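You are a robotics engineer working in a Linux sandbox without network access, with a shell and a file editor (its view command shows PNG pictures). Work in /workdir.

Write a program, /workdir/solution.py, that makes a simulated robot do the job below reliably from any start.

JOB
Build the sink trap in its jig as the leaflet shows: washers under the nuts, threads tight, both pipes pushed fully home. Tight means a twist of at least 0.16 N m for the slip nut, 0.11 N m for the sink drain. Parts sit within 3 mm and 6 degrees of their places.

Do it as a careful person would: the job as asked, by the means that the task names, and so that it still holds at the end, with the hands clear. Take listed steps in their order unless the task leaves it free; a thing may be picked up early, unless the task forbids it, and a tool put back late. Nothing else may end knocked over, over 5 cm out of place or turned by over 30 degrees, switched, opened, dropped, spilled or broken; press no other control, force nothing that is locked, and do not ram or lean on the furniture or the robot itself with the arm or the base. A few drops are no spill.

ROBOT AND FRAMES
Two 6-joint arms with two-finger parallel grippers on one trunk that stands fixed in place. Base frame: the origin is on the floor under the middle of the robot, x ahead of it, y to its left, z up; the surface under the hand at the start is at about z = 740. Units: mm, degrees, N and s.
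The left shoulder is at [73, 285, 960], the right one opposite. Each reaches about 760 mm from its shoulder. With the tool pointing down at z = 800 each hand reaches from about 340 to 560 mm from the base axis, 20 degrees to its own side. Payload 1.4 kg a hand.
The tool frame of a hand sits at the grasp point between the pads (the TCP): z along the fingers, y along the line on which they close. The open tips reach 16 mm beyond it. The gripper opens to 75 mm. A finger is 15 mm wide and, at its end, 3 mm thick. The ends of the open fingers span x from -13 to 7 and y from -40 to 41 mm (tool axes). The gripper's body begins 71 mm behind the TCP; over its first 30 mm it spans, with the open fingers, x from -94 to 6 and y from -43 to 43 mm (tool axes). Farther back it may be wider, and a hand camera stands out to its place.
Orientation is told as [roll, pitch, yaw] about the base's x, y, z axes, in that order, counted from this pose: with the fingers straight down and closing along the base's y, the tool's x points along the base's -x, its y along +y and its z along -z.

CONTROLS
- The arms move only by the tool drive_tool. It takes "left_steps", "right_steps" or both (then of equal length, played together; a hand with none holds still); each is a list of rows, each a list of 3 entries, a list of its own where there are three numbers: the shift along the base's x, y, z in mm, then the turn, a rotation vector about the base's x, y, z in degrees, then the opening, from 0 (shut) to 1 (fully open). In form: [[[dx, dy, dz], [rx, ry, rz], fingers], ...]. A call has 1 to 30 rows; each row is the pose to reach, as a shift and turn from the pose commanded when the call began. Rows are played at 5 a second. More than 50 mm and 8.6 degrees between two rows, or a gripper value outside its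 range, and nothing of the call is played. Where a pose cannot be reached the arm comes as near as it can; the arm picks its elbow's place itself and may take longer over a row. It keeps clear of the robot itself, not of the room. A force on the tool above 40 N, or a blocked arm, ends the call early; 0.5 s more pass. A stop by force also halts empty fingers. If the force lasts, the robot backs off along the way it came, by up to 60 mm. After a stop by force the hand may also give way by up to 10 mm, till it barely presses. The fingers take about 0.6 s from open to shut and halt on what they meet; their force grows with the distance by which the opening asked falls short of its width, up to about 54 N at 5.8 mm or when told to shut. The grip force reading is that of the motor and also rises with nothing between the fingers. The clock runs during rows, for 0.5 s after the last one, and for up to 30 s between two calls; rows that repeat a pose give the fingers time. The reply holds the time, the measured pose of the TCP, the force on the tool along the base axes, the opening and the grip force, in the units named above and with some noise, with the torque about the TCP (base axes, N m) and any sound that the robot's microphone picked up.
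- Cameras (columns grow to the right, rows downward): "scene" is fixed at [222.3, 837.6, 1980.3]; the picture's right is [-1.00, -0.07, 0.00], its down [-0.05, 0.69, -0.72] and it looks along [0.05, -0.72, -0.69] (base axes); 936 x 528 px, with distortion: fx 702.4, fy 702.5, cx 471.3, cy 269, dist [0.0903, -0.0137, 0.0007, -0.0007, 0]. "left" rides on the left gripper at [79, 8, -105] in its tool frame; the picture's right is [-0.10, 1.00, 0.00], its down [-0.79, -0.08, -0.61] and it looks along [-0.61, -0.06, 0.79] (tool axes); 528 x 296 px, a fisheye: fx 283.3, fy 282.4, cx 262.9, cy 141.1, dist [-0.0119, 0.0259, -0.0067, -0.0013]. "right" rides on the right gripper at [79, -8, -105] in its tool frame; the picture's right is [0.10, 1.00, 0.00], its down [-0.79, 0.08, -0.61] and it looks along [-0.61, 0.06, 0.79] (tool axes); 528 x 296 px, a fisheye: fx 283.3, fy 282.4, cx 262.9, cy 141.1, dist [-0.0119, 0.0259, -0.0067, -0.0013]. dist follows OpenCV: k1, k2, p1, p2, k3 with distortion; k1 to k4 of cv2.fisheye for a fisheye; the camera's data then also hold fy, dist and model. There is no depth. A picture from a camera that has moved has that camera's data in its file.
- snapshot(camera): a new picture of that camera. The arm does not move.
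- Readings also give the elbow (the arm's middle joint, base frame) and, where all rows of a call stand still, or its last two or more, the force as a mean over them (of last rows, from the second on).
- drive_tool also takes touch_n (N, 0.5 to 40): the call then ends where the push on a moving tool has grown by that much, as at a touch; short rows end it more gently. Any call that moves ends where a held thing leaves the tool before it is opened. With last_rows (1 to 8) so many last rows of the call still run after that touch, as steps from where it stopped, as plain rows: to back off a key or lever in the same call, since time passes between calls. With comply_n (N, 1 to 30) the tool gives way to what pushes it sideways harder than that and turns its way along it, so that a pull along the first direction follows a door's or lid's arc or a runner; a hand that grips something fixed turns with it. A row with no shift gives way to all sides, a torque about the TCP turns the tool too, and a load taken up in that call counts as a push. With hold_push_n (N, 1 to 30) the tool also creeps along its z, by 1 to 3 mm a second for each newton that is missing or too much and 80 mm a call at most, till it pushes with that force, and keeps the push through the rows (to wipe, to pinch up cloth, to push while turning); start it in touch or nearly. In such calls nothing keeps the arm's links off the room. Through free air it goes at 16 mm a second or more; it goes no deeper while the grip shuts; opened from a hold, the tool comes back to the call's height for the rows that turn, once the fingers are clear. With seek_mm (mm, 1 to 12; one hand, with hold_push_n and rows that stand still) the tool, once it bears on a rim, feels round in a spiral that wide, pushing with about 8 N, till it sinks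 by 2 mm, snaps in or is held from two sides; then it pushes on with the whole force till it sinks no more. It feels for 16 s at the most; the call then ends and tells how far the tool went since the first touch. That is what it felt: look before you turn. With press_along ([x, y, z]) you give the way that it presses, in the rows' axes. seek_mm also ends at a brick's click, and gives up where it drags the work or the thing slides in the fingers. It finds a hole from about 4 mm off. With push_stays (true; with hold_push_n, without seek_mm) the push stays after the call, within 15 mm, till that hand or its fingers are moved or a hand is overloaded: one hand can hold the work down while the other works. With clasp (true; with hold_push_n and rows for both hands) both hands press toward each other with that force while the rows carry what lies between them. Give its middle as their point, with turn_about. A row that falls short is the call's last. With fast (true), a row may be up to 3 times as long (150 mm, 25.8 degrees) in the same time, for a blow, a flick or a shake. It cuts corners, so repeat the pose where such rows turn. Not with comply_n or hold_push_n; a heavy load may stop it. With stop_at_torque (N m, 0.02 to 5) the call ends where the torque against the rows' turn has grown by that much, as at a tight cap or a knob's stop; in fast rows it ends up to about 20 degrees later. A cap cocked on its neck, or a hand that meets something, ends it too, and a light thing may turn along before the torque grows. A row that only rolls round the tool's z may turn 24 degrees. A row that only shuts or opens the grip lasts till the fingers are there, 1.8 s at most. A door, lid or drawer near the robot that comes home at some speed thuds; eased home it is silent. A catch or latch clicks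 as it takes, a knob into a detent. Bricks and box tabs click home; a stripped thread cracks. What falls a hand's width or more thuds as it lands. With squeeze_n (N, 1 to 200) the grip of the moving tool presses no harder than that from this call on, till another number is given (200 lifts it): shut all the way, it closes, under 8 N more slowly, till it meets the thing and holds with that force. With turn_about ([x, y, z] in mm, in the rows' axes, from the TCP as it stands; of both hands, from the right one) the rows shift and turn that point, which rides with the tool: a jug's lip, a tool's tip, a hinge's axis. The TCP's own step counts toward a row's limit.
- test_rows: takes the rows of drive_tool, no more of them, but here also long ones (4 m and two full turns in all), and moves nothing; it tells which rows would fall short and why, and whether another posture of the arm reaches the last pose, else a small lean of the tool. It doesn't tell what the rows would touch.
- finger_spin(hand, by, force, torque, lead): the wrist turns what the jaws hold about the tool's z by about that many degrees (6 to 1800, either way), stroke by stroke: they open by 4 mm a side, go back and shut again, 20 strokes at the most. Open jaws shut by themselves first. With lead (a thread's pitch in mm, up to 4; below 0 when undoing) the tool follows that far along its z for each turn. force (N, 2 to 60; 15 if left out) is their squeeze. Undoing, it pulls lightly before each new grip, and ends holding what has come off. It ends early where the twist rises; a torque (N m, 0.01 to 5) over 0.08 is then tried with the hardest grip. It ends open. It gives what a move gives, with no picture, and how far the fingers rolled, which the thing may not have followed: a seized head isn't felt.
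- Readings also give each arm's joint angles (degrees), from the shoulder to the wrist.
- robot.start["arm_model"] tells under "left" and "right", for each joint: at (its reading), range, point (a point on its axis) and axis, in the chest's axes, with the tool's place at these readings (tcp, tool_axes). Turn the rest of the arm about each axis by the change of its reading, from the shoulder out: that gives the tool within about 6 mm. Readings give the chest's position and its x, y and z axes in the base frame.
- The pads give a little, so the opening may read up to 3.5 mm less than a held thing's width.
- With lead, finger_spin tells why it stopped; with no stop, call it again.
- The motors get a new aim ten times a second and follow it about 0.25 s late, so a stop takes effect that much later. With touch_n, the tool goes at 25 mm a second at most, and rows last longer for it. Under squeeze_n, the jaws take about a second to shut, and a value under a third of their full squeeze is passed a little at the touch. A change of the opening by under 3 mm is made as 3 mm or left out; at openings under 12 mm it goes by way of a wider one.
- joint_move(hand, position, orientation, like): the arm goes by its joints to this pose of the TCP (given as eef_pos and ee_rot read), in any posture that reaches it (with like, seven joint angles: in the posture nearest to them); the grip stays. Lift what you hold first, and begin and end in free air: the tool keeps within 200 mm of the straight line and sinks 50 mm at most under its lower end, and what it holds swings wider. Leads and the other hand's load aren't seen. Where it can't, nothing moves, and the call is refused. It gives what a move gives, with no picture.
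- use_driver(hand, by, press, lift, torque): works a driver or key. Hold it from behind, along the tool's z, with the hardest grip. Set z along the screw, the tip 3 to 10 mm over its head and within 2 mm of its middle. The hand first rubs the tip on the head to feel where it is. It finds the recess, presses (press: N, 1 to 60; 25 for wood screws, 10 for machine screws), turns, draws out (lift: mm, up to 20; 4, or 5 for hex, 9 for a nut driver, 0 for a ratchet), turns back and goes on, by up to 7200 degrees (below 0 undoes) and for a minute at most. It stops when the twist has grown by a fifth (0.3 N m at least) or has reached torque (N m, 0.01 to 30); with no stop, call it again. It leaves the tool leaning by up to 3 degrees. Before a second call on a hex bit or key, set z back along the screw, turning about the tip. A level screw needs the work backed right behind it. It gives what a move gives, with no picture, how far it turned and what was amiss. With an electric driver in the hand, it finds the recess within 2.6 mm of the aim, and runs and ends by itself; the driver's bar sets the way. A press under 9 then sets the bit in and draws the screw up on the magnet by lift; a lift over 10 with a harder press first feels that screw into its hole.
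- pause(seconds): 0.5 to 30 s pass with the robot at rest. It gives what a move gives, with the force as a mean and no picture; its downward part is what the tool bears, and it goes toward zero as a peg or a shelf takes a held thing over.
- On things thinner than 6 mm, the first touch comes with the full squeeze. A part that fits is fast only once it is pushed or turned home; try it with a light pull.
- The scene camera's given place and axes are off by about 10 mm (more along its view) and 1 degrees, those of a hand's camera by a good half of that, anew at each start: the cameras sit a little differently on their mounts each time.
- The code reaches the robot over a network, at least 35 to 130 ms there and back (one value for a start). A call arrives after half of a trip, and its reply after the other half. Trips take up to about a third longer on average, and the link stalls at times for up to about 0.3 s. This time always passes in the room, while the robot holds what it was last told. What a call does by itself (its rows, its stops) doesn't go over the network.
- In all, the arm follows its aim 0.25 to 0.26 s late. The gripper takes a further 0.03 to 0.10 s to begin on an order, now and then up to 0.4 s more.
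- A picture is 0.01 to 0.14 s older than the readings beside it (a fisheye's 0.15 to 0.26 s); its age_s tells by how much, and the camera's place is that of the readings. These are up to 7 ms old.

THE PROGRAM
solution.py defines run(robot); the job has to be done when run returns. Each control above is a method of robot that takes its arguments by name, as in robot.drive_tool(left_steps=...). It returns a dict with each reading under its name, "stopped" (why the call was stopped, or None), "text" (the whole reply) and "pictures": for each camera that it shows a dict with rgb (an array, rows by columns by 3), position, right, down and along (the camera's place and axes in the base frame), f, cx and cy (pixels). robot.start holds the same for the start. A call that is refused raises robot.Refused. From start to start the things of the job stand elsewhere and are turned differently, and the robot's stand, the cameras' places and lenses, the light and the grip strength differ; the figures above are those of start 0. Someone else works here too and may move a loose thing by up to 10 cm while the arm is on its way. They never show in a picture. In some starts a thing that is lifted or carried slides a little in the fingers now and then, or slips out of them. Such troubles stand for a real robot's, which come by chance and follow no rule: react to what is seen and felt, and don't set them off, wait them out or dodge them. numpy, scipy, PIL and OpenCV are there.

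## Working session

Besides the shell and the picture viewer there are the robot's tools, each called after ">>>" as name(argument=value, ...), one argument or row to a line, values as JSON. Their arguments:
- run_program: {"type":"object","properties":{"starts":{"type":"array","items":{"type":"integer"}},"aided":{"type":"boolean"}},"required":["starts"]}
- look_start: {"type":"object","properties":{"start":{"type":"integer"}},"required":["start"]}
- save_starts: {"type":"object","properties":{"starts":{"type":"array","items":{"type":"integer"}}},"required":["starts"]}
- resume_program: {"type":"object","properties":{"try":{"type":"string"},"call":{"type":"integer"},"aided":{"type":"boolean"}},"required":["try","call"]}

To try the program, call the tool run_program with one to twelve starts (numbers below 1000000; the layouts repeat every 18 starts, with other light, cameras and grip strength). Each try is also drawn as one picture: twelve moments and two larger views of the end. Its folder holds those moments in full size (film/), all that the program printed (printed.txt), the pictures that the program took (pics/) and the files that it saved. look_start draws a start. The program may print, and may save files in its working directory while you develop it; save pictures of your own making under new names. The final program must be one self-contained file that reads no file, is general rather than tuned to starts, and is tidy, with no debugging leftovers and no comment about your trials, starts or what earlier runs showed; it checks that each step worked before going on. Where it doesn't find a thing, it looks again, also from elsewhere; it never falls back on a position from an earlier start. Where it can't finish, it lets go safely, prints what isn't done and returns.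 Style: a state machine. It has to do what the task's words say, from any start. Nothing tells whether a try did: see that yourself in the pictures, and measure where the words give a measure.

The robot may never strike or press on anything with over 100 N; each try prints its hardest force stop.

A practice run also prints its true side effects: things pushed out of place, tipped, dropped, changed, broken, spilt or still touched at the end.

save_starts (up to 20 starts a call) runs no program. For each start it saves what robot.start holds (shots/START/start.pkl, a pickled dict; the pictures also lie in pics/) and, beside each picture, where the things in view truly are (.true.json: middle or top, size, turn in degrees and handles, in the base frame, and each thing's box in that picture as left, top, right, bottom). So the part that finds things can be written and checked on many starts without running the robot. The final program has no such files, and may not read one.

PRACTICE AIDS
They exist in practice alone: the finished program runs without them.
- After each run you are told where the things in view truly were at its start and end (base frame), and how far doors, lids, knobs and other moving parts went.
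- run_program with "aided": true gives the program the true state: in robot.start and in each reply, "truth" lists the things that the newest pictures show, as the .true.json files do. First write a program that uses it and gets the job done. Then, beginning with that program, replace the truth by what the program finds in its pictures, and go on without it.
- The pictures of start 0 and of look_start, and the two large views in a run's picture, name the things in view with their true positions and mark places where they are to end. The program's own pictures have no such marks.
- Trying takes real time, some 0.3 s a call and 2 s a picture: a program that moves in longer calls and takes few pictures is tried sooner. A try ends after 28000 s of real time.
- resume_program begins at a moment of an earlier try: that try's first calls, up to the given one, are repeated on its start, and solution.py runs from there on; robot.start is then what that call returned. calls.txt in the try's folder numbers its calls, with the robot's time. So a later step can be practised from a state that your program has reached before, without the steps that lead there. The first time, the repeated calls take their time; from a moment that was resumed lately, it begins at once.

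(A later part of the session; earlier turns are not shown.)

```bash
cd /workdir/src; cat r_job.py
```

```text
# ---------------------------------------------------------------- the job, as a state machine

class Job:
    """Each state is a method that returns the next state. Trouble in any of them leads to `recover`."""
    PATIENCE = 9

    def __init__(self, robot):
        self.bench = Bench(robot)
        self.part = self.mating = self.move = self.trouble = None
        self.aside, self.thread_known, self.inspections, self.flange_shifts = False, False, 0, 0
        self.troubles, self.in_the_way = collections.Counter(), []

    def run(self, state):
        while state:
            note('state', self, state)
            try:
                state = state()
            except Trouble as trouble:
                note('log', 'TROUBLE', trouble)
                print('Trouble: %s.' % trouble)
                self.trouble = trouble
                self.troubles[self.part] += 1
                state = self.recover if self.troubles[self.part] < self.PATIENCE else self.give_up

    # -- finding things

    def survey(self):
        """Find the jig, and by it how the arms and their cameras truly stand."""
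        bench = self.bench
        for arm in sorted(bench.arms, key=lambda arm: abs(arm.tool()[1, 3])):
            arm.jump(PARKED)
        bench.pictures += bench.sweep(Arm.look, offset=-7.0 * (self.troubles[None] % 3))
        bench.find_jig()
        for arm in bench.arms:
            bench.study_jig(arm)
        bench.recalibrate()
        for picture in bench.pictures:
            bench.label(picture)
        return self.take_stock

    def take_stock(self):
        bench = self.bench
        bench.take_stock(bench.calibrated_pictures())
        bench.pictures = []
        if bench.missing():
            bench.take_stock(bench.sweep(bench.look, offset=-10.0))
        note('stock', bench)
        return self.foresee

    def foresee(self):
        """Note the parts that have to be moved aside before the trap is built."""
        bench = self.bench
        self.in_the_way = [part for part in bench.loose_parts()[::-1] if bench.is_on_site(part) or will_be_barred(bench, part)]
        note('log', 'IN THE WAY', [part.name for part in self.in_the_way])
        return self.choose

    def search(self):
        """Look for the part where it was last seen, and all over the table."""
        bench, part = self.bench, self.part
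        pictures = [] if part.last_seen is None else bench.look_at(part.last_seen, 3, near=250.0)
        bench.take_stock(pictures + bench.sweep(bench.look, offset=bench.chance.uniform(-15, 5)))
        note('stock', bench)
        self.thread_known &= part.shape is not TAILPIECE
        if part.pose is not None:
            return self.plan
        if part is bench.due():
            part.mark(True, part.goal())
        raise Trouble('the %s was not found' % part.name)

    def look_for_thread(self):
        find_thread(self.bench, self.part)
        self.thread_known = True
        return self.plan

    # -- getting a part to the trap

    def choose(self):
        """Turn to the next part of the leaflet, or to one that lies in its way."""
        bench = self.bench
        due = bench.due()
        if due is None:
            return self.inspect
        first = [part for part in [arm.held for arm in bench.arms] + self.in_the_way if part not in (None, due) and not part.fitted]
        self.part, self.aside, bench.shunned = (first + [due])[0], bool(first), []
        return self.examine if self.part.fitted else self.plan

    def plan(self):
        bench, part = self.bench, self.part
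        if part.pose is None:
            return self.search
        if part.shape is TAILPIECE and not (self.thread_known or self.aside or bench.holder(part)):
            return self.look_for_thread
        moves = find_route(bench, part, self.aside)
        note('plan', part, moves)
        if not moves:
            return self.make_room
        self.move = (moves[0].is_strained() and find_drag(bench, part)) or moves[0]
        self.aside |= bool(self.move.is_strained())  # such a grip is only good for bringing it nearer
        return self.bring if self.move.kind == 'place' else self.handle

    def make_room(self):
        """There is no way to handle the part. Move a neighbour away if that would help, or else draw the part out."""
        bench, part = self.bench, self.part
        if bench.holder(part):
            set_down(bench, bench.holder(part))
            raise Trouble('the %s was held awkwardly' % part.name)
        for other in bench.neighbours(part):
            if self.troubles[other] < 3 and find_route(bench, other, True) and find_route(bench, part, self.aside, [other]):
                self.part, self.aside = other, True
                return self.plan
        self.move = find_drag(bench, part)
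        if self.move:
            return self.handle
        if self.aside:
            return self.leave_be
        raise Lost(part)

    def leave_be(self):
        self.in_the_way = [part for part in self.in_the_way if part is not self.part]
        return self.choose

    def handle(self):
        {'pick': pick, 'drag': drag, 'pass': hand_over, 'put': put}[self.move.kind](self.bench, self.part, self.move)
        return self.leave_be if self.aside and self.move.kind == 'put' else self.plan

    def bring(self):
        self.mating = Mating(self.bench, self.part, self.move)
        self.mating.bring()
        if self.mating.misses_seal():
            self.part.seal.done = False
            raise Trouble('the %s has gone from under the %s' % (self.part.seal.name, self.part.name))
        return {CRADLED: self.cradle, DROPPED_IN: self.drop_in, SCREWED_ON: self.set_on_thread, PUSHED_IN: self.insert,
                SLID_ON: self.slide_on}[self.part.how]

    # -- fitting it

    def cradle(self):
        mating = self.mating
        mating.line_up(1.0)
        for depth in (-30, -5):
            checked(mating.arm.glide(mating.tool_at(depth)), 'lowering the ' + self.part.name)
        for force in (0, 6):
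            mating.advance(3, force, across=1.0)
        mating.confirm(-4)
        mating.release()
        return self.examine

    def drop_in(self):
        mating = self.mating
        mating.enter(0.5, min(0.73 * self.part.entry, 5), askew=4.0)
        mating.advance(0.5, 0.5)
        mating.release()
        return self.examine

    def set_on_thread(self):
        mating = self.mating
        if self.part.shape is NUT:
            mating.enter(0.5, self.part.entry + NEAR_THREAD - 0.5)
        else:
            mating.hook_on(2.0)
        mating.rock_on(-8.3, 3.0, (5, 7))
        for force in (0, 4):
            mating.advance(0, force)
        mating.confirm(NEAR_THREAD)
        mating.keep_hold()
        return self.tighten

    def tighten(self):
        bench, part = self.bench, self.part
        grasp = Grasp.best(bench, part, strokes=(30, 50, 70, 90, 120, 150))
        grasp.come()
        if grasp.screw_down():
            part.make_fast()
        grasp.let_go()
        if part.fast:
            return self.examine
        if max(part.twists) < Grasp.FIRM and part.misfit()[0] < -8:
            return self.take_out
        raise Trouble('the %s does not get tight' % part.name)

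    def insert(self):
        mating = self.mating
        mating.work_in()
        mating.confirm(-12)
        mating.keep_hold()
        return self.push_home

    def push_home(self):
        grasp = take_grasp(self.bench, self.part, 200.0)
        if not self.part.is_round:
            grasp.align()
        if not grasp.push():
            raise Trouble('the %s does not go home' % self.part.name)
        if not self.part.is_round:
            grasp.align()
        grasp.straighten()
        grasp.let_go()
        return self.examine

    def slide_on(self):
        mating = self.mating
        mating.hook_on(0.5)
        if not mating.rock_on(4 - self.part.entry, 0.5, (7, 10)):
            raise Trouble('the %s does not go on' % self.part.name)
        for depth in (-15, 0):
            mating.slide(depth)
        mating.confirm(-18)
        if mating.gauge.support[self.part.base] < 0.35:
            raise Trouble('the %s is not to be seen' % self.part.base.name)
        mating.release()
        return self.examine

    # -- checking it and setting it right

    def examine(self):
        """Look at the fitted part, and decide what it still needs."""
        part = self.part
        self.mating = None
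        if not (part.fast or (watch_flange(self.bench, part) if part.how == SLID_ON else watch(self.bench, part, DROPPED))):
            part.lose(part.middle)
            raise Trouble('the %s is not in the trap' % part.name)
        note('examined', part)
        if part.how == SLID_ON and self.is_flange_off():
            return self.shift_flange
        if part.how == SCREWED_ON and not part.fast:
            return self.tighten
        if part.how == PUSHED_IN and not part.fast:
            return self.push_home
        if part.how in (CRADLED, DROPPED_IN) and not part.sits_right():
            return self.take_out
        part.done = True
        print('The %s is in place.' % part.name)
        return self.choose

    def is_flange_off(self):
        return abs(self.part.misfit()[0]) > min(1.3 + 0.2 * self.flange_shifts, 2.3)

    def shift_flange(self):
        along = self.part.misfit()[0]
        self.flange_shifts += 1
        if self.flange_shifts > self.PATIENCE:
            raise Trouble('the %s does not stay in its place' % self.part.name)
        grasp = take_grasp(self.bench, self.part, 10.0)
        grasp.slide(-along - 0.5 * np.sign(along))
        grasp.let_go()
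        return self.examine

    def take_out(self):
        take_grasp(self.bench, self.part, self.part.squeeze).take_out()
        raise Trouble('the %s did not sit right' % self.part.name)

    def inspect(self):
        """Look at the whole trap: its wall arm may have swung, it may have come to lean, and the flange may have slid."""
        bench = self.bench
        bend, wall_arm, flange = map(bench.part, (BEND, WALL_ARM, FLANGE))
        self.inspections += 1
        self.part = bend
        for part in (wall_arm, bend):
            watch(bench, part, part.play)
            note('examined', part)
        if self.inspections < 6 and abs(wall_arm.deviation()[5]) > 1.2 + 0.3 * self.inspections:
            return self.swing_back
        if self.inspections < 10 and self.leanings().max() > 0.42 + 0.06 * self.inspections:
            return self.stand_upright
        self.part = flange
        if not watch_flange(bench, flange):
            raise Trouble('the %s is not to be seen' % flange.name)
        note('examined', flange)
        return self.shift_flange if self.is_flange_off() else self.finish

    def swing_back(self):
        grasp = take_grasp(self.bench, self.bench.part(WALL_ARM), 200.0)
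        grasp.align()
        grasp.let_go()
        return self.inspect

    def leanings(self):
        """How badly the trap leans along and across the jig."""
        return np.abs(self.bench.righting()) * (1.0, 0.75)

    def stand_upright(self):
        """Tip the trap along or across the jig, and by as much further as it will rock back in the jig's play."""
        bench, k = self.bench, np.argmax(self.leanings())
        lean, way = bench.righting()[k], bench.jig.pose[:3, k]
        note('log', 'lean', bench.righting())
        grasp = Grasp.best(bench, bench.part(DRAIN), closing=way)
        grasp.come()
        grasp.shove((lean + ROCKING[k][int(lean > 0)]) * way)
        grasp.let_go()
        return self.inspect

    # -- when things go wrong, and the end

    def recover(self):
        """Get the hands clear and see what they still hold."""
        bench, part = self.bench, self.part
        for arm in bench.arms:
            if travel(arm.joints(), PARKED) > 60:
                bench.shunned.append((arm, arm.joints()))
                arm.relax()
            if arm.held and is_empty(arm):
                arm.held = part.lose(apply(arm.tool(), PAD))
        if self.mating:
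            self.mating, mating = None, self.mating
            mating.back_out()
        for arm in sorted(bench.arms, key=lambda arm: arm.held is not None):
            retreat(bench, arm)
        for arm in bench.arms:
            if arm.held and not sees_hold(bench, arm):
                set_down(bench, arm)
        if part is None:
            return self.take_stock if bench.jig.pose is not None else self.survey
        if part in bench.loose_parts() and not isinstance(self.trouble, Shifted):
            part.lose(part.middle)
        if part is not bench.due() and not self.aside:
            return self.choose
        if bench.holder(part) and self.troubles[part] % 3 == 2:  # put it down, to begin again with a fresh grip
            self.aside = True
        return self.examine if part.fitted else self.plan

    def give_up(self):
        for arm in self.bench.arms:
            for step in (arm.relax, lambda: retreat(self.bench, arm), lambda: arm.held and set_down(self.bench, arm)):
                with contextlib.suppress(Trouble):
                    step()
        print('Gave up: %s.' % self.trouble)
        return self.finish

    def finish(self):
        for arm in self.bench.arms:
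            with contextlib.suppress(Trouble):
                self.bench.park(arm)
        left = [part.name for part in self.bench.parts if not part.done]
        print('Not done: %s.' % ', '.join(left) if left else 'The trap is built.')


def run(robot):
    job = Job(robot)
    job.run(job.survey)
```

```bash
cd /workdir/src; cat n_route.py
```

```text
# ---------------------------------------------------------------- how a part gets from where it is to where it goes

BACK_OFF, LIFT = 45.0, 30.0


class Move(collections.namedtuple('Move', 'kind arm tool grip width opening from_above way', defaults=(None,) * 6)):
    def is_strained(self):
        """Whether it is a pick with the arm all but stretched out."""
        return self.kind == 'pick' and self.arm.links.joints(self.tool)[2] < STRETCHED

    def backed(self, tool, distance=BACK_OFF):
        """The pose of the empty hand on its way to or from the part."""
        return shift(np.multiply.outer(distance, UP)) @ tool if self.from_above else drawn_back(tool, distance)


def posture_cost(q, least=5.0):
    """How awkward joint angles are; infinite within `least` degrees of a limit."""
    margin = joint_margin(q)
    cost = (2 * np.maximum(15 - margin, 0) + 0.6 * np.maximum(80 - q[..., 2], 0) + 1.2 * np.maximum(62 - q[..., 2], 0)
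            + 4 * np.maximum(44 - q[..., 2], 0) + 0.2 * np.abs(q[..., 4] - 90) + 0.04 * np.abs(q[..., 5]))
    return np.where(margin > least, cost, np.inf)


def drawn_back(tool, distance=BACK_OFF):
    return tool @ shift(np.multiply.outer(distance, -UP))


class Route:
    """Plans the picks, hand-overs and rests on the table that bring one part home, or out of the way.

    slack is by how many mm and degrees it may fall short of the usual clearances; at its utmost, picks may be strained.
    """
    PICK, PASS, PUT, DOUBT = 30.0, 110.0, 70.0, 12.0
    SLACKS = (0.0, 2.5, 4.4, 4.5)

    def __init__(self, bench, part, aside=False, ignoring=(), supposing=(), slack=0.0):
        self.bench, self.part, self.aside, self.slack = bench, part, aside, slack
        self.things = bench.things(part, *ignoring) + [TRUNK, *supposing]
        self.grips, self.widths, self.costs = part.grips, part.widths, part.grip_costs
        self.holder = bench.holder(part)
        if self.holder:
            self.grips = np.concatenate([self.grips, [inv(self.holder.hold)]])
            self.widths, self.costs = np.append(self.widths, self.holder.width), np.append(self.costs, 0.0)
        self.rests = self.resting_places() + [part.pose]
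        self.goal = part.goal()
        self.homing = {arm: self.homing_costs(arm) for arm in bench.arms}

    def plan(self):
        start = (self.holder, len(self.grips) - 1) if self.holder else (None, -1)
        return cheapest_route(start, self.moves, lambda state: state == 'home' or (self.aside and state[0] is None and state[1] >= 0), 900)

    def resting_places(self):
        part, places = self.part, []
        for spot in self.bench.free_spots(part, self.aside):
            for tilt in part.tilts[:1] if part.is_round else part.tilts:
                yaws = range(0, 360, 45) if tilt % 180 else [0]
                places += [shift(spot) @ rot_z(yaw) @ part.resting(tilt) for yaw in yaws]
        return places

    def is_held(self, arm, g):
        """Whether this is the grip that the arm has now, which is judged more mildly."""
        return self.holder is arm and g == len(self.grips) - 1

    # -- what is in reach

    def reach_costs(self, arm, pose, away, g=slice(None), turned=IDENTITY):
        """Costs, by grip and spin, of holding the part at a pose, moving it by `away` and drawing the hand back."""
        tools = pose @ self.part.spins @ self.grips[g][..., None, :, :]
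        least = 2.0 if self.is_held(arm, g) else 5.0 - self.slack
        cost = posture_cost(arm.links.joints(tools), least)
        usable = np.isfinite(cost)
        further = [shift(away) @ tools[usable], drawn_back(tools[usable])]
        if turned is not IDENTITY:
            further.append(pose @ turned @ inv(pose) @ tools[usable])
        cost[usable] = (cost[usable] + sum(posture_cost(arm.links.joints(T), least) for T in further)) / (1 + len(further))
        return tools, cost

    def homing_cost(self, arm, g=slice(None)):
        """As reach_costs, for the part's place; grips are dearer the less the camera sees of the joint."""
        part = self.part
        tools, cost = self.reach_costs(arm, self.goal, -part.run * self.goal[:3, :3] @ part.way, g, part.turned)
        seen = apply(inv(self.grips[g] @ arm.seat), [part.in_sight])[..., 0, :]
        off = np.degrees(np.arctan2(np.abs(seen[..., :2]), seen[..., 2:]))
        unseen = 3 * np.maximum(off - [30, 20], 0) + 25 * np.maximum(off - [45, 28.5], 0)
        aslant = np.degrees(np.arccos(np.clip(np.abs(self.grips[g][..., :3, 2] @ part.way), 0, 1)))
        return tools, cost + (unseen.sum(-1) + 0.4 * np.maximum(aslant - 25, 0) + self.costs[g])[..., None]

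    def homing_costs(self, arm):
        costs = self.homing_cost(arm)[1].min(1)
        if self.holder is arm:
            costs[-1] = self.homing_cost(arm, len(costs) - 1)[1].min()
        return costs + (np.inf if self.aside else 0.0)

    def estimate(self, arm):
        """For each grip, a guess of the cost still to come."""
        best = min(costs.min() for costs in self.homing.values())
        return np.full(len(self.grips), self.PUT) if self.aside else np.minimum(self.homing[arm], best + self.PASS + 25)

    # -- what has room

    def room_for(self, move, pose, away, least):
        """Test a grip on the part at a pose. Returns a cost and the move with the best way to come or go, or None."""
        arm, tool, width = move.arm, move.tool, move.width
        things = self.things + self.bench.parked_arm(arm.other)
        carried = arm.links.joints(shift(np.outer([0, 0.3, 0.6, 1], away)) @ tool)
        if gaps(arm_balls(arm, carried, hand_balls(arm.side, width + 3)), things).min() < least:
            return None
        resting, lifted = gaps(arm_balls(arm, carried[[0, -1]], load_balls(self.part, inv(tool) @ pose)), things)
        if lifted < (min(1.0, resting + 5) - self.slack if move.kind == 'pick' else 1.0):
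            return None
        things, options = things + [Thing('itself', self.part.shape, pose=pose)], []
        for from_above in (False, True)[:2 if move.kind == 'pick' else 1]:
            empty = arm.links.joints(move._replace(from_above=from_above).backed(tool, np.linspace(0, BACK_OFF, 7)))
            for play in (22, 14, 8) if joint_margin(empty).min() > 1 else ():
                opening = min(width + play, FULL_OPENING)
                balls = arm_balls(arm, empty, hand_balls(arm.side, opening))
                gap = gaps(balls, things)
                bulk = gaps(balls[:, balls[0, :, 3] > 7], things).min() if gap.min() > least and gap[-1] > 8 else -np.inf
                if bulk > 4 - 2 * self.slack:
                    cost = 4 * max(5 - gap.min(), 0) + 3 * max(12 - bulk, 0) + 0.5 * (22 - play) + 15 * from_above
                    options.append((cost, move._replace(opening=opening, from_above=from_above)))
            if any(cost < 25 for cost, _ in options):
                break
        return min(options, key=lambda option: option[0], default=None)

    def test(self, kind, arm, g, pose):
        away = LIFT * UP if kind != 'place' else -self.part.run * pose[:3, :3] @ self.part.way
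        tools, costs = self.homing_cost(arm, g) if kind == 'place' else self.reach_costs(arm, pose, away, g)
        least_cost, costs = costs.min(), costs + self.bench.distaste(arm, arm.links.joints(tools))
        results, least = [], -2.5 if self.is_held(arm, g) else 0.7 - self.slack
        for s in np.argsort(costs)[:18:1 if self.part.is_round and kind == 'pick' else 3]:
            move = Move(kind, arm, tools[s], inv(pose) @ tools[s] if kind == 'pick' else self.grips[g], self.widths[g])
            allowed = np.isfinite(costs[s]) and (self.slack == self.SLACKS[-1] or not move.is_strained())
            room = self.room_for(move, pose, away, least) if allowed else None
            if room:
                results.append((costs[s] - least_cost + room[0] - self.DOUBT, room[1]))
                if room[0] < 15 or len(results) > 3:
                    break
        return min(results, key=lambda result: result[0], default=None)

    def test_pass(self, giver, g, h):
        """Find where the giver, with grip g, can hold out the part for the other hand to take with grip h."""
        taker, options = giver.other, []
        openings = [min(self.widths[k] + 20, FULL_OPENING) for k in (g, h)]
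        for spin in self.part.spins[::3]:
            across = inv(self.grips[g]) @ spin @ self.grips[h]
            backs = np.linspace(0, BACK_OFF, 4)
            apart = min(ball_gap(moved_balls(drawn_back(across, backs), hand_balls(taker.side, openings[1])),
                                 hand_balls(giver.side, self.widths[g])),
                        ball_gap(moved_balls(drawn_back(IDENTITY, backs), hand_balls(giver.side, openings[0])),
                                 moved_balls(across, hand_balls(taker.side, self.widths[h]))))
            if apart > 5:
                tools, costs = self.bench.meeting_places(giver)
                costs = costs + posture_cost(taker.links.joints(tools @ across), 8) + 3 * max(14 - apart, 0)
                options += [(costs[i], tools[i], across, spin) for i in np.argsort(costs)[:10] if np.isfinite(costs[i])]
        for cost, tool, across, spin in sorted(options, key=lambda option: option[0])[:14]:
            giving, taking = giver.links.joints(drawn_back(tool, backs)), taker.links.joints(drawn_back(tool @ across, backs))
            if min(joint_margin(giving).min(), joint_margin(taking).min()) < 5:
                continue
            load = load_balls(self.part, inv(self.grips[g]))
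            first, second = arm_balls(giver, giving, hand_balls(giver.side, 75)), arm_balls(taker, taking, hand_balls(taker.side, 75))
            bulky = first[0, :, 3] > 20
            if (min(gaps(balls, self.things).min() for balls in (first, second, moved_balls(tool, load))) > 30
                    and min(ball_gap(first[:, bulky], second[0]), ball_gap(second[:, bulky], first[0])) > 20):
                return cost - 25 - self.DOUBT, Move('pass', taker, tool, spin @ self.grips[h], self.widths[h], openings[1])
        return None

    def moves(self, state):
        arm, k = state
        if arm is None:
            for arm in self.bench.arms:
                costs, rest = self.reach_costs(arm, self.rests[k], LIFT * UP)[1].min(1) + self.costs, self.estimate(arm)
                for g in np.flatnonzero(np.isfinite(costs[:len(self.part.grips)])):
                    yield self.PICK + costs[g] + self.DOUBT, rest[g], (arm, g), functools.partial(self.test, 'pick', arm, g, self.rests[k])
            return
        if np.isfinite(self.homing[arm][k]):
            yield self.homing[arm][k] + self.DOUBT, 0.0, 'home', functools.partial(self.test, 'place', arm, k, self.goal)
        if (self.part.passable or self.slack > 4) and not self.aside:
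            rest = self.estimate(arm.other)[:len(self.part.grips)]
            for h in np.argsort(rest + self.bench.chance.uniform(0, 30, len(rest)))[:150]:
                if np.isinf(self.homing[arm.other][h]) or self.can_place(arm.other, h):
                    yield self.PASS + 25 + self.costs[h] + self.DOUBT, rest[h], (arm.other, h), functools.partial(self.test_pass, arm, k, h)
        rest = 0.0 if self.aside else self.PICK + min(self.estimate(arm).min(), self.estimate(arm.other).min()) + 25
        costs = self.reach_costs(arm, np.array(self.rests[:-1])[:, None], LIFT * UP, k)[1].min(1) if len(self.rests) > 1 else []
        for r in np.flatnonzero(np.isfinite(costs)):
            yield self.PUT + costs[r] + self.DOUBT, rest, (None, r), functools.partial(self.test, 'put', arm, k, self.rests[r])

    @functools.lru_cache(maxsize=None)
    def can_place(self, arm, g):
        return self.test('place', arm, g, self.goal) is not None


def find_route(bench, part, aside=False, ignoring=()):
    routes = (Route(bench, part, aside, ignoring, slack=slack).plan() for slack in Route.SLACKS)
    return next(filter(None, routes), None)


def drag_ways(bench, part, length=70.0):
    """The clear ways over the table that bring a part nearer to a free spot, with how much nearer."""
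    ways, spots = apply(rot_z(np.arange(0.0, 360.0, 15.0)), [(length, 0, 0)])[:, 0], bench.free_spots(part, True)
    if not spots:
        return []
    gains = cdist([part.middle], spots).min() - cdist(part.middle + ways, spots).min(1)
    swept = shift(np.multiply.outer(np.linspace(0, 1, 8), ways) + 4 * UP) @ part.pose
    room = gaps_to_each(load_balls(part, swept), bench.things(part))[1:]
    clear = np.all(room > np.minimum(room[:, :1] - 0.5, 8), (0, 1))
    return [(way, gain) for way, gain in zip(ways[clear], gains[clear]) if gain > 0.3 * length]


def find_drag(bench, part, count=60000):
    """A move that sets the shut fingertips into a flat ring which cannot well be picked up, and draws it away; or None."""
    height = 2 * part.shape.middle[2]
    if part.shape not in (NUT, FLANGE, WASHER, GASKET) or abs(part.pose[2, 2]) < 0.95 or part.middle[2] > TABLE_Z + height:
        return None
    ways, chance, options = drag_ways(bench, part), bench.chance, []
    for arm in bench.arms:
        things, balls = bench.obstacles(arm, part, as_parked=True), hand_balls(arm.side, 0.0)
        tilts, tips = chance.uniform(0, 62, count), chance.uniform([-6, -6, -8], [6, 6, -4.5], (count, 3))
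        turns = outward(heading(part.middle - arm.links.base) + chance.uniform(-60, 60, count), tilts, chance.uniform(-120, 120, count))
        tools = shift(part.middle + height / 2 * UP + tips) @ turns @ shift(-np.array(FINGERTIP))
        Q = arm.links.joints(tools)
        costs = posture_cost(Q) + 0.5 * tilts + bench.distaste(arm, Q)
        usable = np.flatnonzero(np.isfinite(costs))[:6000]
        tools, costs = tools[usable], costs[usable]
        coming = shift(np.outer((0, 5, 10, 20), UP))[:, None] @ tools
        free = gaps(moved_balls(coming, balls), [Thing('itself', part.shape, pose=part.pose)]).min(0)
        room = gaps(moved_balls(tools, balls), things)
        costs += np.where((free > 1.5) & (room > 1.5), 5 * np.maximum(4 - free, 0) + 4 * np.maximum(8 - room, 0), np.inf)
        for k in np.argsort(costs)[:min(25, np.isfinite(costs).sum())]:
            for way, gain in ways:
                steps = np.vstack([np.outer((0, 0.3, 0.6, 1), way), np.outer((0.3, 0.6, 1), BACK_OFF * UP), [way + LIFT * UP]])
                Q = arm.links.joints(shift(steps) @ tools[k])
                if joint_margin(Q).min() > 3 and gaps(arm_balls(arm, Q, balls), things).min() > 1.0:
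                    options.append((costs[k] - gain, Move('drag', arm, tools[k], inv(part.pose) @ tools[k], 0.0, 0.0, True, way)))
    return min(options, key=lambda option: option[0], default=(None, None))[1]


def will_be_barred(bench, part):
    """Whether the trap, as it will stand when the part's turn comes, would keep both hands from it."""
    earlier = bench.parts[:bench.parts.index(part)]
    trap = [Thing(other.name, other.shape, pose=shift(beside) @ other.goal()) for other in earlier
            for beside in np.outer((-8, 8), bench.jig.pose[:3, 0] + bench.jig.pose[:3, 1])]
    return bool(earlier) and not Route(bench, part, True, earlier, trap).plan()
```

```bash
cd /workdir/dev; grep "STOCK\|PLAN\|STATE\|TROUBLE" ../runs/072_start125/log.txt | awk '$1>=640 && $1<=1100' | cut -c1-220; ls ../runs/072_start125 | grep ck_ | tr '\n' ' '
```

```text
650 STATE examine tailpiece t=1287 cpu=167
650 STATE choose tailpiece t=1287 cpu=167
650 STATE plan wall arm t=1287 cpu=167
650 PLAN wall arm None
650 STATE make_room wall arm t=1287 cpu=190
650 TROUBLE the wall arm is not where it should be
650 STATE recover wall arm t=1287 cpu=190
652 STATE plan wall arm t=1316 cpu=190
652 STATE search wall arm t=1316 cpu=190
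737 STOCK board:217,-621,747/0 arm:143,-843,755/90 flang:667,-131,748/0 gaske:145,-638,766/0 drain:460,-9,759/0 strai:80,-529,756/0
737 STATE plan wall arm t=1505 cpu=199
737 PLAN wall arm None
737 STATE make_room wall arm t=1505 cpu=225
737 TROUBLE the wall arm is not where it should be
737 STATE recover wall arm t=1505 cpu=225
738 STATE plan wall arm t=1533 cpu=225
738 STATE search wall arm t=1533 cpu=225
823 STOCK board:217,-621,747/0 arm:143,-844,755/90 flang:667,-131,748/0 gaske:145,-638,766/0 drain:460,-9,759/0 strai:80,-529,756/0
823 STATE plan wall arm t=1721 cpu=234
823 PLAN wall arm None
823 STATE make_room wall arm t=1721 cpu=254
823 TROUBLE the wall arm is not where it should be
823 STATE recover wall arm t=1721 cpu=254
824 STATE plan wall arm t=1743 cpu=254
824 STATE search wall arm t=1743 cpu=254
918 STOCK board:217,-621,747/0 arm:143,-844,755/90 flang:667,-131,748/0 gaske:145,-638,766/0 drain:460,-9,759/0 strai:80,-529,756/0
918 STATE plan wall arm t=1955 cpu=262
918 PLAN wall arm None
918 STATE make_room wall arm t=1955 cpu=288
918 TROUBLE the wall arm is not where it should be
918 STATE recover wall arm t=1955 cpu=288
919 STATE plan wall arm t=1982 cpu=288
919 STATE search wall arm t=1982 cpu=288
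1005 STOCK board:217,-621,747/0 arm:143,-844,755/90 flang:667,-131,748/0 gaske:145,-638,766/0 drain:460,-9,759/0 strai:80,-529,756/0
1005 STATE plan wall arm t=2182 cpu=296
1005 PLAN wall arm pick r z75 t44 j3=84 o22 | put r z75 t45 j3=151 o22 | pick l z75 t0 j3=71 o22 | pass>r z51 | place r z51 t2 j3=112 o22
1005 STATE handle wall arm t=2182 cpu=307
1021 STATE plan wall arm t=2212 cpu=308
1021 PLAN wall arm put r z74 t45 j3=151 o22 | pick l z75 t0 j3=71 o22 | pass>r z51 | place r z51 t2 j3=112 o22
1021 STATE handle wall arm t=2212 cpu=313
1031 STATE plan wall arm t=2244 cpu=315
1031 PLAN wall arm pick l z74 t0 j3=71 o22 | pass>r z51 | place r z51 t2 j3=112 o22
1031 STATE handle wall arm t=2244 cpu=317
1048 STATE plan wall arm t=2274 cpu=319
1048 PLAN wall arm pass>r z51 | place r z51 t2 j3=112 o22
1048 STATE handle wall arm t=2274 cpu=320
1072 STATE plan wall arm t=2315 cpu=322
1072 PLAN wall arm place r z50 t3 j3=112 o22
1072 STATE bring wall arm t=2315 cpu=322
1077 STATE insert wall arm t=2329 cpu=325
1094 STATE push_home wall arm t=2363 cpu=332
ck_0_survey.pkl ck_1005_handle.pkl ck_1005_plan.pkl ck_1021_handle.pkl ck_1021_plan.pkl ck_1031_handle.pkl ck_1031_plan.pkl ck_1048_handle.pkl ck_1048_plan.pkl ck_1072_bring.pkl ck_1072_plan.pkl ck_1077_insert.pkl ck_1094_push_home.pkl ck_1120_choose.pkl ck_1120_examine.pkl ck_1120_handle.pkl ck_1120_plan.pkl ck_1143_handle.pkl ck_1143_plan.pkl ck_1151_handle.pkl ck_1151_plan.pkl ck_1170_handle.pkl ck_1170_plan.pkl ck_1191_bring.pkl ck_1191_plan.pkl ck_1195_slide_on.pkl ck_1220_examine.pkl ck_1226_choose.pkl ck_1226_handle.pkl ck_1226_plan.pkl ck_1241_bring.pkl ck_1241_plan.pkl ck_1246_drop_in.pkl ck_1290_recover.pkl ck_1294_bring.pkl ck_1294_plan.pkl ck_1297_drop_in.pkl ck_130_choose.pkl ck_130_foresee.pkl ck_130_handle.pkl ck_130_plan.pkl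 ck_1340_examine.pkl ck_1345_choose.pkl ck_1345_handle.pkl ck_1345_plan.pkl ck_1361_bring.pkl ck_1361_plan.pkl ck_1366_set_on_thread.pkl ck_1379_tighten.pkl ck_1459_recover.pkl ck_145_handle.pkl ck_145_plan.pkl ck_1461_examine.pkl ck_1467_tighten.pkl ck_1491_choose.pkl ck_1491_examine.pkl ck_1491_handle.pkl ck_1491_plan.pkl ck_1505_bring.pkl ck_1505_plan.pkl ck_1509_drop_in.pkl ck_153_handle.pkl ck_153_plan.pkl ck_1546_examine.pkl ck_1550_choose.pkl ck_1550_inspect.pkl ck_1559_stand_upright.pkl ck_1578_inspect.pkl ck_1589_stand_upright.pkl ck_1608_inspect.pkl ck_1618_stand_upright.pkl ck_1633_inspect.pkl ck_1647_finish.pkl ck_170_handle.pkl ck_170_plan.pkl ck_193_bring.pkl ck_193_plan.pkl ck_198_cradle.pkl ck_218_examine.pkl ck_223_choose.pkl ck_223_handle.pkl ck_223_plan.pkl ck_240_bring.pkl ck_240_plan.pkl ck_244_drop_in.pkl ck_272_examine.pkl ck_276_choose.pkl ck_276_handle.pkl ck_276_plan.pkl ck_299_bring.pkl ck_299_plan.pkl ck_303_drop_in.pkl ck_323_examine.pkl ck_328_choose.pkl ck_328_handle.pkl ck_328_plan.pkl ck_344_handle.pkl ck_344_plan.pkl ck_352_handle.pkl ck_352_plan.pkl ck_368_bring.pkl ck_368_plan.pkl ck_372_set_on_thread.pkl ck_394_tighten.pkl ck_459_choose.pkl ck_459_examine.pkl ck_459_handle.pkl ck_459_plan.pkl ck_477_bring.pkl ck_477_plan.pkl ck_481_set_on_thread.pkl ck_506_tighten.pkl ck_575_choose.pkl ck_575_examine.pkl ck_575_look_for_thread.pkl ck_575_plan.pkl ck_580_handle.pkl ck_580_plan.pkl ck_595_bring.pkl ck_595_plan.pkl ck_600_insert.pkl ck_616_push_home.pkl ck_650_choose.pkl ck_650_examine.pkl ck_650_make_room.pkl ck_650_plan.pkl ck_650_recover.pkl ck_652_plan.pkl ck_652_search.pkl ck_737_make_room.pkl ck_737_plan.pkl ck_737_recover.pkl ck_738_plan.pkl ck_738_search.pkl ck_73_take_stock.pkl ck_823_make_room.pkl ck_823_plan.pkl ck_823_recover.pkl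 ck_824_plan.pkl ck_824_search.pkl ck_918_make_room.pkl ck_918_plan.pkl ck_918_recover.pkl ck_919_plan.pkl ck_919_search.pkl 
```

```bash
cd /workdir/src; cat j_space.py; cat k_parts.py
```

```text
# ---------------------------------------------------------------- keeping clear of things

FAR, ROOMY = 40.0, 22.0
LEVERS = np.radians([650.0, 600.0, 450.0, 260.0, 200.0, 110.0])  # mm that the hand moves for a degree of each joint
LINK_BALLS = {1: [(0, 0, 80, 42), (0, 0, 140, 40), (0, 0, 200, 40), (0, 0, 264, 46)],
              2: [(-45, 0, 55, 40), (-60, 0, 105, 36), (-60, 0, 150, 36), (-60, 0, 195, 36), (-60, 0, 245, 46)],
              3: [(0, 0, 37, 40), (0, 0, 74, 46)]}
TRUNK = Thing('trunk', Shape([Box((-90, -440, 805), (168, 440, 905)), Box((-110, -65, 890), (20, 65, 1600))], (0, 0, 900), 700, 5.0),
              pose=IDENTITY)


def moved_balls(T, balls):
    balls = np.asarray(balls, float)
    P = apply(T, balls[:, :3])
    return np.concatenate([P, np.broadcast_to(balls[:, 3:], P.shape[:-1] + (1,))], -1)


def load_balls(thing, hold):
    """Balls that cover a thing held at pose `hold` in the tool's frame."""
    P = thing.shape.surface(14.0 if thing.shape.radius > 40 else 10.0)
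    return moved_balls(hold, np.hstack([P, np.ones((len(P), 1))]))


def tool_balls(arm, opening=None):
    """Balls, in the tool's frame, that cover the hand and what it holds now."""
    balls = hand_balls(arm.side, arm.opening if opening is None else opening)
    return balls if arm.held is None else np.vstack([balls, load_balls(arm.held, arm.hold)])


def arm_balls(arm, q, on_tool):
    """The balls of the links, then those on the tool, in the base frame, for true joint angles q."""
    F = arm.links.frames(q)
    return np.concatenate([moved_balls(F[k], balls) for k, balls in LINK_BALLS.items()] + [moved_balls(F[-1], on_tool)], -2)


def ball_thing(balls):
    middle = balls[:, :3].mean(0)
    radius = np.max(np.linalg.norm(balls[:, :3] - middle, axis=1) + balls[:, 3])
    return Thing('arm', Shape([Balls(balls)], middle, radius, 2.0), pose=IDENTITY)


def ball_things(balls):
    """An arm's balls as two obstacles: its links and its hand."""
    return [ball_thing(group) for group in np.split(balls, [sum(map(len, LINK_BALLS.values()))])]


def gaps_to_each(balls, things):
    """The least distance, up to FAR, from each set of balls to the table and to each of the things."""
    P, r = balls[..., :3], balls[..., 3]
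    each = [np.min(P[..., 2] - TABLE_Z - r, -1)]
    for thing in things:
        gap, near = np.full(r.shape, FAR), np.linalg.norm(P - thing.middle, axis=-1) - r < thing.shape.radius + FAR
        if near.any():
            gap[near] = thing.distance(P[near]) - r[near]
        each.append(gap.min(-1))
    return np.minimum(each, FAR)


def gaps(balls, things):
    return gaps_to_each(balls, things).min(0)


def ball_gap(some, others):
    some, others = some.reshape(-1, 4), others.reshape(-1, 4)
    return (cdist(some[:, :3], others[:, :3]) - some[:, 3:] - others[:, 3]).min()


def travel(a, b):
    """A measure, in mm, of the way between two sets of joint angles."""
    return np.linalg.norm((np.asarray(b) - a) * LEVERS, axis=-1)


def cheapest_route(start, moves, is_goal, effort=4000):
    """Best-first search that tests a move only once it looks best. Returns the moves' details, or None.

    moves(state) yields (cost, estimate of the rest, next state, test); test() gives None or (further cost, detail).
    """
    order = itertools.count()
    heap, reached = [(0.0, next(order), 0.0, start, None, [])], set()
    while heap and effort > 0:
        estimate, _, cost, state, test, route = heapq.heappop(heap)
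        if state in reached:
            continue
        if test is not None:
            effort -= 1
            result = test()
            if result is not None:
                heapq.heappush(heap, (estimate + result[0], next(order), cost + result[0], state, None, route + [result[1]]))
        elif is_goal(state):
            return route
        else:
            reached.add(state)
            for step, rest, following, test in moves(state):
                heapq.heappush(heap, (cost + step + rest, next(order), cost + step, following, test, route))
    return None


def find_path(arm, start, goal, on_tool, things, room, slope, chance, peril=None):
    """Joint angles to pass through from start to goal, keeping `room` from all things.

    From those that are nearer than that at one of the ends, the way has to draw off at least at this slope.
    With peril(joint angles), the way is to be low in that as well as short.
    """
    ends = np.array([start, goal])
    tight = gaps_to_each(arm_balls(arm, ends, on_tool), things) - 1.5
    tools = arm.links.tool(ends)
    retreats = ((30, 0), (60, 0), (0, 50), (40, 40), (110, 0), (80, 60), (170, 50))
    backed = [shift(0, 0, up) @ tools @ shift(0, 0, -back) for up, back in retreats]
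    if peril:
        between = arm.links.tool(np.linspace(start, goal, 8))
        lowest = np.min(moved_balls(between, on_tool) @ [0, 0, 1, -1.0], -1)
        backed += [shift(np.outer(TABLE_Z + height - lowest, UP)) @ between for height in (100, 125, 160, 220)]
    homes = [[q[0], *HOME[1:]] for q in ends] + [[q[0], -25, 90, *q[3:]] for q in ends]
    centres = np.vstack([ends, homes])
    scattered = centres[chance.integers(len(centres), size=60)] + chance.normal(size=(60, 6)) * [15, 15, 15, 20, 20, 30]
    vias = np.vstack([arm.links.joints(np.vstack(backed)), homes, scattered])
    vias = vias[joint_margin(vias) > 3]
    nodes = np.vstack([ends, vias[gaps(arm_balls(arm, vias, on_tool), things) > room]])

    def test(i, j):
        Q = np.linspace(nodes[i], nodes[j], int(travel(nodes[i], nodes[j]) / 12) + 2)
        needed = np.minimum(room, np.min(tight[..., None] + slope * travel(ends[:, None], Q), 1))
        return (0.0, nodes[j]) if np.all(gaps_to_each(arm_balls(arm, Q, on_tool), things) > needed) else None

    def moves(i):
        weights = 0.3 + peril(np.linspace(nodes[i], nodes, 5)).mean(0) if peril else 1.0
        for j, (step, rest) in enumerate(zip(weights * travel(nodes[i], nodes), travel(nodes[1], nodes))):
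            yield step + 40, rest, j, functools.partial(test, i, j)

    return cheapest_route(0, moves, lambda i: i == 1, 700 if peril else 300)


def outward(azimuth, tilt, roll=0.0):
    """Orientation of a tool that leans from straight down toward an azimuth."""
    return rot_z(azimuth) @ rot_y(-np.asarray(tilt, float)) @ TOOL_DOWN @ rot_z(roll)


def viewpoints(arm, target, near, far, dip, chance, count=2500):
    """True joint angles at which the camera sees a target `dip` degrees beyond the fingertips, and their ranges."""
    R = outward(heading(target - arm.links.base) + chance.uniform(-55, 55, count), chance.uniform(-25, 45, count),
                chance.uniform(-45, 45, count))
    ranges = chance.uniform(near, far, count)
    seen = apply(arm.seat @ rot_x(dip), ranges[:, None] * UP)
    Q = arm.links.joints(shift(target) @ R @ shift(-seen))
    usable = (joint_margin(Q) > 4) & (Q[:, 2] > STRETCHED)
    return Q[usable], ranges[usable]


# ---------------------------------------------------------------- the parts, how they can be held and where they go

CORNER, TIP, HEEL, PAD = (4.0, 0, 12.5), (1.5, 0, 10.5), (-2.5, 0, 11.0), (-1.0, 0, 6.0)  # points of the finger pads, in the tool's frame
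FINGERTIP = (1.5, 0, 15.0)
SINK_MOUTH, WALL_MOUTH = np.array([-40.0, 0, 130.0]), np.array([40.0, 0, 110.0])  # in the bend's frame
SOCKET_DEPTH = 28.0
FLANGE_PLAY = 1.6  # by which the flange's hole is wider in radius than the pipe
ROLL = 4.5  # degrees by which the bend can roll in the jig, either way
ROCKING = ((-1.0, -0.15), (-0.5, 0.5))  # degrees lost when the trap has been tipped along or across the jig, backward or forward
CRADLED, DROPPED_IN, SCREWED_ON, PUSHED_IN, SLID_ON = range(5)


class Part(Thing):
    """A part of the trap. It is gripped across its round stretches: (frame with z along the axis, width, pad point, cost)."""

    def __init__(self, name, shape, colour, weight, tilts, stretches, is_round=True, squeeze=200.0, passable=True):
        self.weight, self.squeeze, self.passable = weight, squeeze, passable
        self.fitted = self.fast = self.done = False
        self.last_seen, self.seal, self.twists = None, None, []
        super().__init__(name, shape, colour, tilts, is_round)
        self.leeway = 1.6 if passable else 0.8
        self.spins = rot_z(np.arange(0.0, 360.0, 10.0 if is_round else 360.0))
        leans = np.arange(-180.0, 180.0, 7.5 if is_round else 15.0)
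        turns = outward(*[a.ravel() for a in np.meshgrid([0.0] if is_round else np.arange(0.0, 360.0, 15.0), leans)])
        grips = np.vstack([frame @ turns @ shift(-np.array(pad)) for frame, width, pad, cost in stretches])
        widths, costs = np.repeat([(width, cost) for frame, width, pad, cost in stretches], len(turns), 0).T
        free = np.zeros(len(grips), bool)
        for width, side in itertools.product(set(widths), (-1, 1)):
            balls = moved_balls(grips[widths == width], hand_balls(side, width + 4))
            free[widths == width] = ((shape.distance(balls[..., :3]) - balls[..., 3]).min(1) > 0.8) & (free[widths == width] | (side < 0))
        self.grips, self.widths, self.grip_costs = grips[free], widths[free], costs[free]

    def goes(self, how, base, place, way=(0, 0, -1), entry=10.0, mouth=(0, 0, 0), sight=12.0, turned=IDENTITY,
             play=(0.2, 0.2, 0.8, 0.4, 0.4, 0.5), pivot=0.0):
        """It belongs at `place` in the frame of `base`, and goes in for `entry` mm along `way`, in its own frame.

        mouth is its point that is steered, and the camera has to see `sight` mm beyond that. The hand that fits it must
        also be able to hold it `turned`.
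        Once fitted it may still shift, and turn about a pivot at this height, by about `play`.
        """
        self.base, self.place, self.way, self.entry, self.run = base, place, np.array(way, float), entry, entry + 14.0
        self.how, self.mouth, self.turned, self.play, self.pivot = how, np.array(mouth, float), turned, np.array(play), pivot * UP
        self.in_sight = self.mouth + sight * self.way
        return self

    @property
    def pose(self):
        """A fitted part goes along with its base."""
        return self.base.pose @ self.local if self.fitted else self.local

    @pose.setter
    def pose(self, T):
        self.local = inv(self.base.pose) @ T if self.fitted else T

    def mark(self, fitted, pose):
        self.fitted = fitted
        self.pose = pose

    def lose(self, point):
        self.mark(False, None)
        self.done = False
        self.last_seen = np.array([point[0], point[1], TABLE_Z + 20])

    def make_fast(self):
        """It has been pushed or screwed home, so all but its spin is known."""
        self.local, self.fast, self.play = spun(self.place, self.local), True, self.play * [0.3, 0.3, 0.3, 0.3, 0.3, 1]

    def deviation(self):
        """The nudge, about its pivot, by which it differs from its place."""
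        return as_nudge(shift(-self.pivot) @ inv(likeness(self, self.place, self.local)) @ self.local @ shift(self.pivot))

    def rein_in(self):
        """What sits in the jig or is fast cannot stray far, so draw its supposed pose back toward its place."""
        if self.fast or (self.done and self.how == CRADLED):
            limits = np.array([0.4, 0.4, 0.6, 0.7, 0.7, 180] if self.fast else [0.8, 0.8, 0.8, 2.0, ROLL + 0.7, 1.0])
            self.local = likeness(self, self.place, self.local) @ about(self.pivot, nudge(np.clip(self.deviation(), -limits, limits)))

    def misfit(self):
        """How far it is from its place: along its way in, across that, and in degrees."""
        miss, turns = np.split(self.deviation(), 2)
        return miss @ self.way, norm(np.cross(miss, self.way)), norm(turns)

    def sits_right(self):
        """Whether a part that has only been set down is in its place. Chrome shows its height better than its tilt."""
        along, across, angle = self.misfit()
        if self.colour == CHROME:
            return abs(along) < 3.0 and across < 5.5 and (along > -1.5 or angle < 5.5)
        return abs(along) < 2.7 and across < 2.7 and angle < (7.0 if self.how == CRADLED else 5.5)

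    def could_be_there(self):
        """Whether a part that has been put into the trap can have come to rest as it is supposed to."""
        along, across, angle = self.misfit()
        if self.how in (CRADLED, SLID_ON):
            return across < 3.5 or self.how == CRADLED
        return along < 3.5 and (across < 8 and angle < 35 if self.how == DROPPED_IN else across < 3.5 and angle < 12)

    def goal(self):
        """Its pose in the finished trap."""
        return (self.base.goal() if isinstance(self.base, Part) and not self.base.fitted else self.base.pose) @ self.place


def likeness(part, pose, like):
    """A part's pose; a round part's is spun to be like another."""
    return spun(pose, like) if part.is_round else pose


def make_parts(jig):
    """The parts in the leaflet's order."""
    def at(z, x=0.0):
        return shift(x, 0, z)

    bend = Part('trap bend', BEND, WHITE, 0.8, (87, -87), is_round=False,
                stretches=[(at(117, -40), 43, PAD, 0), (at(97, 40), 43, PAD, 0), (at(80, -40), 35, PAD, 0), (at(66, 40), 35, PAD, 5)])
    bend.goes(CRADLED, jig, at(11.7), entry=60, mouth=(0, 0, 75), sight=60, play=(0.5, 0.5, 0.3, 1.0, 1.8, 0.6), pivot=57.5)
    washers = [Part('slip washer', WASHER, BLUE, 0.0, (0,), [(at(7.5), 38, CORNER, 0)], squeeze=5.0, passable=False)
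               .goes(DROPPED_IN, bend, shift(mouth - 3 * UP), entry=3) for mouth in (SINK_MOUTH, WALL_MOUTH)]
    nuts = [Part('slip nut', NUT, WHITE, 0.1, (0, 180, 90), [(at(11), 51, TIP, 0)])
            .goes(SCREWED_ON, bend, shift(mouth - 11 * UP), entry=17, turned=rot_z(-50)) for mouth in (SINK_MOUTH, WALL_MOUTH)]
    tailpiece = Part('tailpiece', TAILPIECE, CHROME, 0.6, (90, 79, 0),
                     [(at(z), 32, PAD, 0) for z in (12, 30, 55, 72)] + [(at(35), 32, TIP, 40)])
    tailpiece.goes(PUSHED_IN, bend, shift(SINK_MOUTH - SOCKET_DEPTH * UP), entry=SOCKET_DEPTH + 9, turned=at(40) @ rot_y(-10),
                   sight=25, play=(0.2, 0.2, 0.5, 0.7, 0.7, 0.5), pivot=20)
    arm = Part('wall arm', WALL_ARM, WHITE, 0.5, (-90, 90), is_round=False,
               stretches=[(at(47), 32, TIP, 0)] + [(at(75, x) @ rot_y(90), 32, PAD, 0.1 * x) for x in (45, 85, 125)])
    arm.goes(PUSHED_IN, bend, shift(WALL_MOUTH - SOCKET_DEPTH * UP), entry=SOCKET_DEPTH + 9, turned=at(40) @ rot_y(10),
             play=(0.2, 0.2, 0.5, 0.7, 0.7, 1.5), pivot=20)
    flange = Part('wall flange', FLANGE, CHROME, 0.3, (0, 180), [(at(6.3), 58, CORNER, 10), (at(3.5), 58, PAD, 0)])
    flange.goes(SLID_ON, arm, at(75, 128) @ rot_y(-90), way=(0, 0, 1), entry=43, mouth=(0, 0, 16), play=(0.4, 0.4, 1.2, 1.5, 1.5, 0.5))
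    by_wall = [(shift(0, side * r, z), 2 * (16 - r), pad, 6 * (pad is TIP))
               for side in (-1, 1) for r, z, pad in ((11.8, 11.3, TIP), (12.5, 9.3, CORNER))]
    gasket = Part('gasket', GASKET, RED, 0.0, (0, 180), by_wall, squeeze=5.0, passable=False)
    gasket.goes(DROPPED_IN, tailpiece, at(85 - 7.3), entry=7.3)
    drain = Part('sink drain', DRAIN, CHROME, 0.6, (0, 180, 76),
                 [(at(38), 58, PAD, 0), (at(38), 58, CORNER, 15), (at(38), 58, HEEL, 40), (at(14), 40, PAD, 20)])
    drain.goes(SCREWED_ON, tailpiece, at(74), entry=13.5, turned=rot_z(-50))
    strainer = Part('strainer', STRAINER, CHROME, 0.2, (0, 35, 69), [(at(27), 12.6, TIP, 0)], passable=False)
    strainer.goes(DROPPED_IN, drain, at(39 - 12), entry=12)
    nuts[0].seal, nuts[1].seal, drain.seal = *washers, gasket
    return [bend, *washers, *nuts, tailpiece, arm, flange, gasket, drain, strainer]
```

```bash
cd /workdir/dev; cat plan0.py; cat t1.py; ls; nproc
```

```text
from ck import *
class Mock:
    Refused=KeyError
    start=pickle.load(open('/workdir/shots/0/start.pkl','rb'))
def fresh(old):
    job=Job(Mock()); b=job.bench
    def pose(t): return t.__dict__.get('pose',t.__dict__.get('local'))
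    for n in ('jig','leaflet','board','pegs'): getattr(b,n).pose=pose(getattr(old,n))
    for p,o in zip(b.parts,old.parts): p.pose=pose(o)
    b.pegs.pose=b.board.pose@rot_z(0 if b.board.pose[:3,0]@b.jig.pose[:3,0]>0 else 180)
    b.bare_spots=old.bare_spots
    for a in b.arms: a.q=a.command=PARKED.copy()
    return job
def load(s):
    f=glob.glob(f'/workdir/runs/*_start{s}/ck_*_choose.pkl')
    if int(s)>17: return fresh(restore(min(f,key=lambda n:(-int(n.split('/')[3][:3]),int(n.split('_')[-2]))))[0].bench)
    return fresh(restore(f'plan{s}.pkl'))
def show(p,r,t): print('  %-11s %.1fs'%(p.name,time.time()-t),p.middle.round(0),' | '.join(desc(m) for m in r) if r else '**** NONE')
def plan_all(job,quiet=False):
    b=job.bench; t=time.time(); job.foresee(); print('  in the way',[p.name for p in job.in_the_way],'%.1fs'%(time.time()-t),'jig',b.jig.middle.round(0))
    for p in job.in_the_way:
        if p is b.parts[0]: continue
        t=time.time(); r=find_route(b,p,True); show(p,r,t)
        if r: p.pose=r[-1].tool@inv(r[-1].grip); print('      ->',p.middle.round(0))
    for p in b.parts:
        t=time.time(); r=find_route(b,p)
        if not(quiet and r): show(p,r,t)
        p.mark(True,p.goal()); p.done=True
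if __name__=='__main__':
  for s in sys.argv[1:]: print(s); plan_all(load(s),int(s)>17)
from ck import *
np.set_printoptions(suppress=True,precision=0,linewidth=200)
NOTES.clear()
def fresh(f):
    job,st=restore(f); b=job.bench
    for o,n in zip(b.parts,make_parts(b.jig)):
        for k in ('grips','widths','grip_costs'): setattr(o,k,getattr(n,k))
    return job,b
if __name__=='__main__':
  job,b=fresh('/workdir/runs/066_start46/ck_1099_plan.pkl'); print(' | '.join(map(desc,find_route(b,job.part))))
  for f in sorted(glob.glob('/workdir/runs/066_start4[578]/ck_*_handle.pkl')+glob.glob('/workdir/runs/066_start54/ck_*_handle.pkl')):
    job,st=restore(f)
    if job.move.kind=='pass':
        old=job.move.tool[:3,3]; job,b=fresh(f); t=time.time(); r=find_route(b,job.part,job.aside)
        print(f[-24:-11],job.part.name,old,'%.1f'%b.peril(old),'->',r and r[0].tool[:3,3],r and '%.1f'%b.peril(r[0].tool[:3,3]),r and ' | '.join(map(desc,r)),'%.0fs'%(time.time()-t),flush=True)
__pycache__
a.txt
arm1.py
arm2.py
b.txt
brief.sh
build.py
cache0.pkl
cache1.pkl
cache10.pkl
cache11.pkl
cache12.pkl
cache13.pkl
cache14.pkl
cache15.pkl
cache16.pkl
cache17.pkl
cache2.pkl
cache3.pkl
cache4.pkl
cache5.pkl
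cache6.pkl
cache7.pkl
cache8.pkl
cache9.pkl
cal7.pkl
cal7.py
cal8.py
cem0.py
cem1.py
ck.py
col0.py
core.py
dev_solution.py
dim1.py
ed.py
exp.py
f.sh
final.py
find0.py
find1.py
fing.pkl
fing0.py
fing1.py
g.py
gz.py
head.txt
jig0.py
jig1.py
jig2.py
jigT.pkl
jigT2.pkl
lag.txt
last.sh
leaf0.py
lib.py
log.txt
mem.py
mkb.py
ortho0.py
ov.py
ov0.png
ov1.png
ov2.png
parts1.py
plan0.py
plan15.pkl
plan17.pkl
plan2.pkl
plan7.pkl
plan9.pkl
rec.py
reg.py
rob.py
rp.py
sh.sh
sheet.py
states.py
survey0.py
t1.py
t2.py
t9.py
t_align.py
t_mock.py
t_path.py
tap0.py
thr.pkl
thr0.py
thumbs.py
tp.py
truth.py
v.png
v1.py
why.py
2
```

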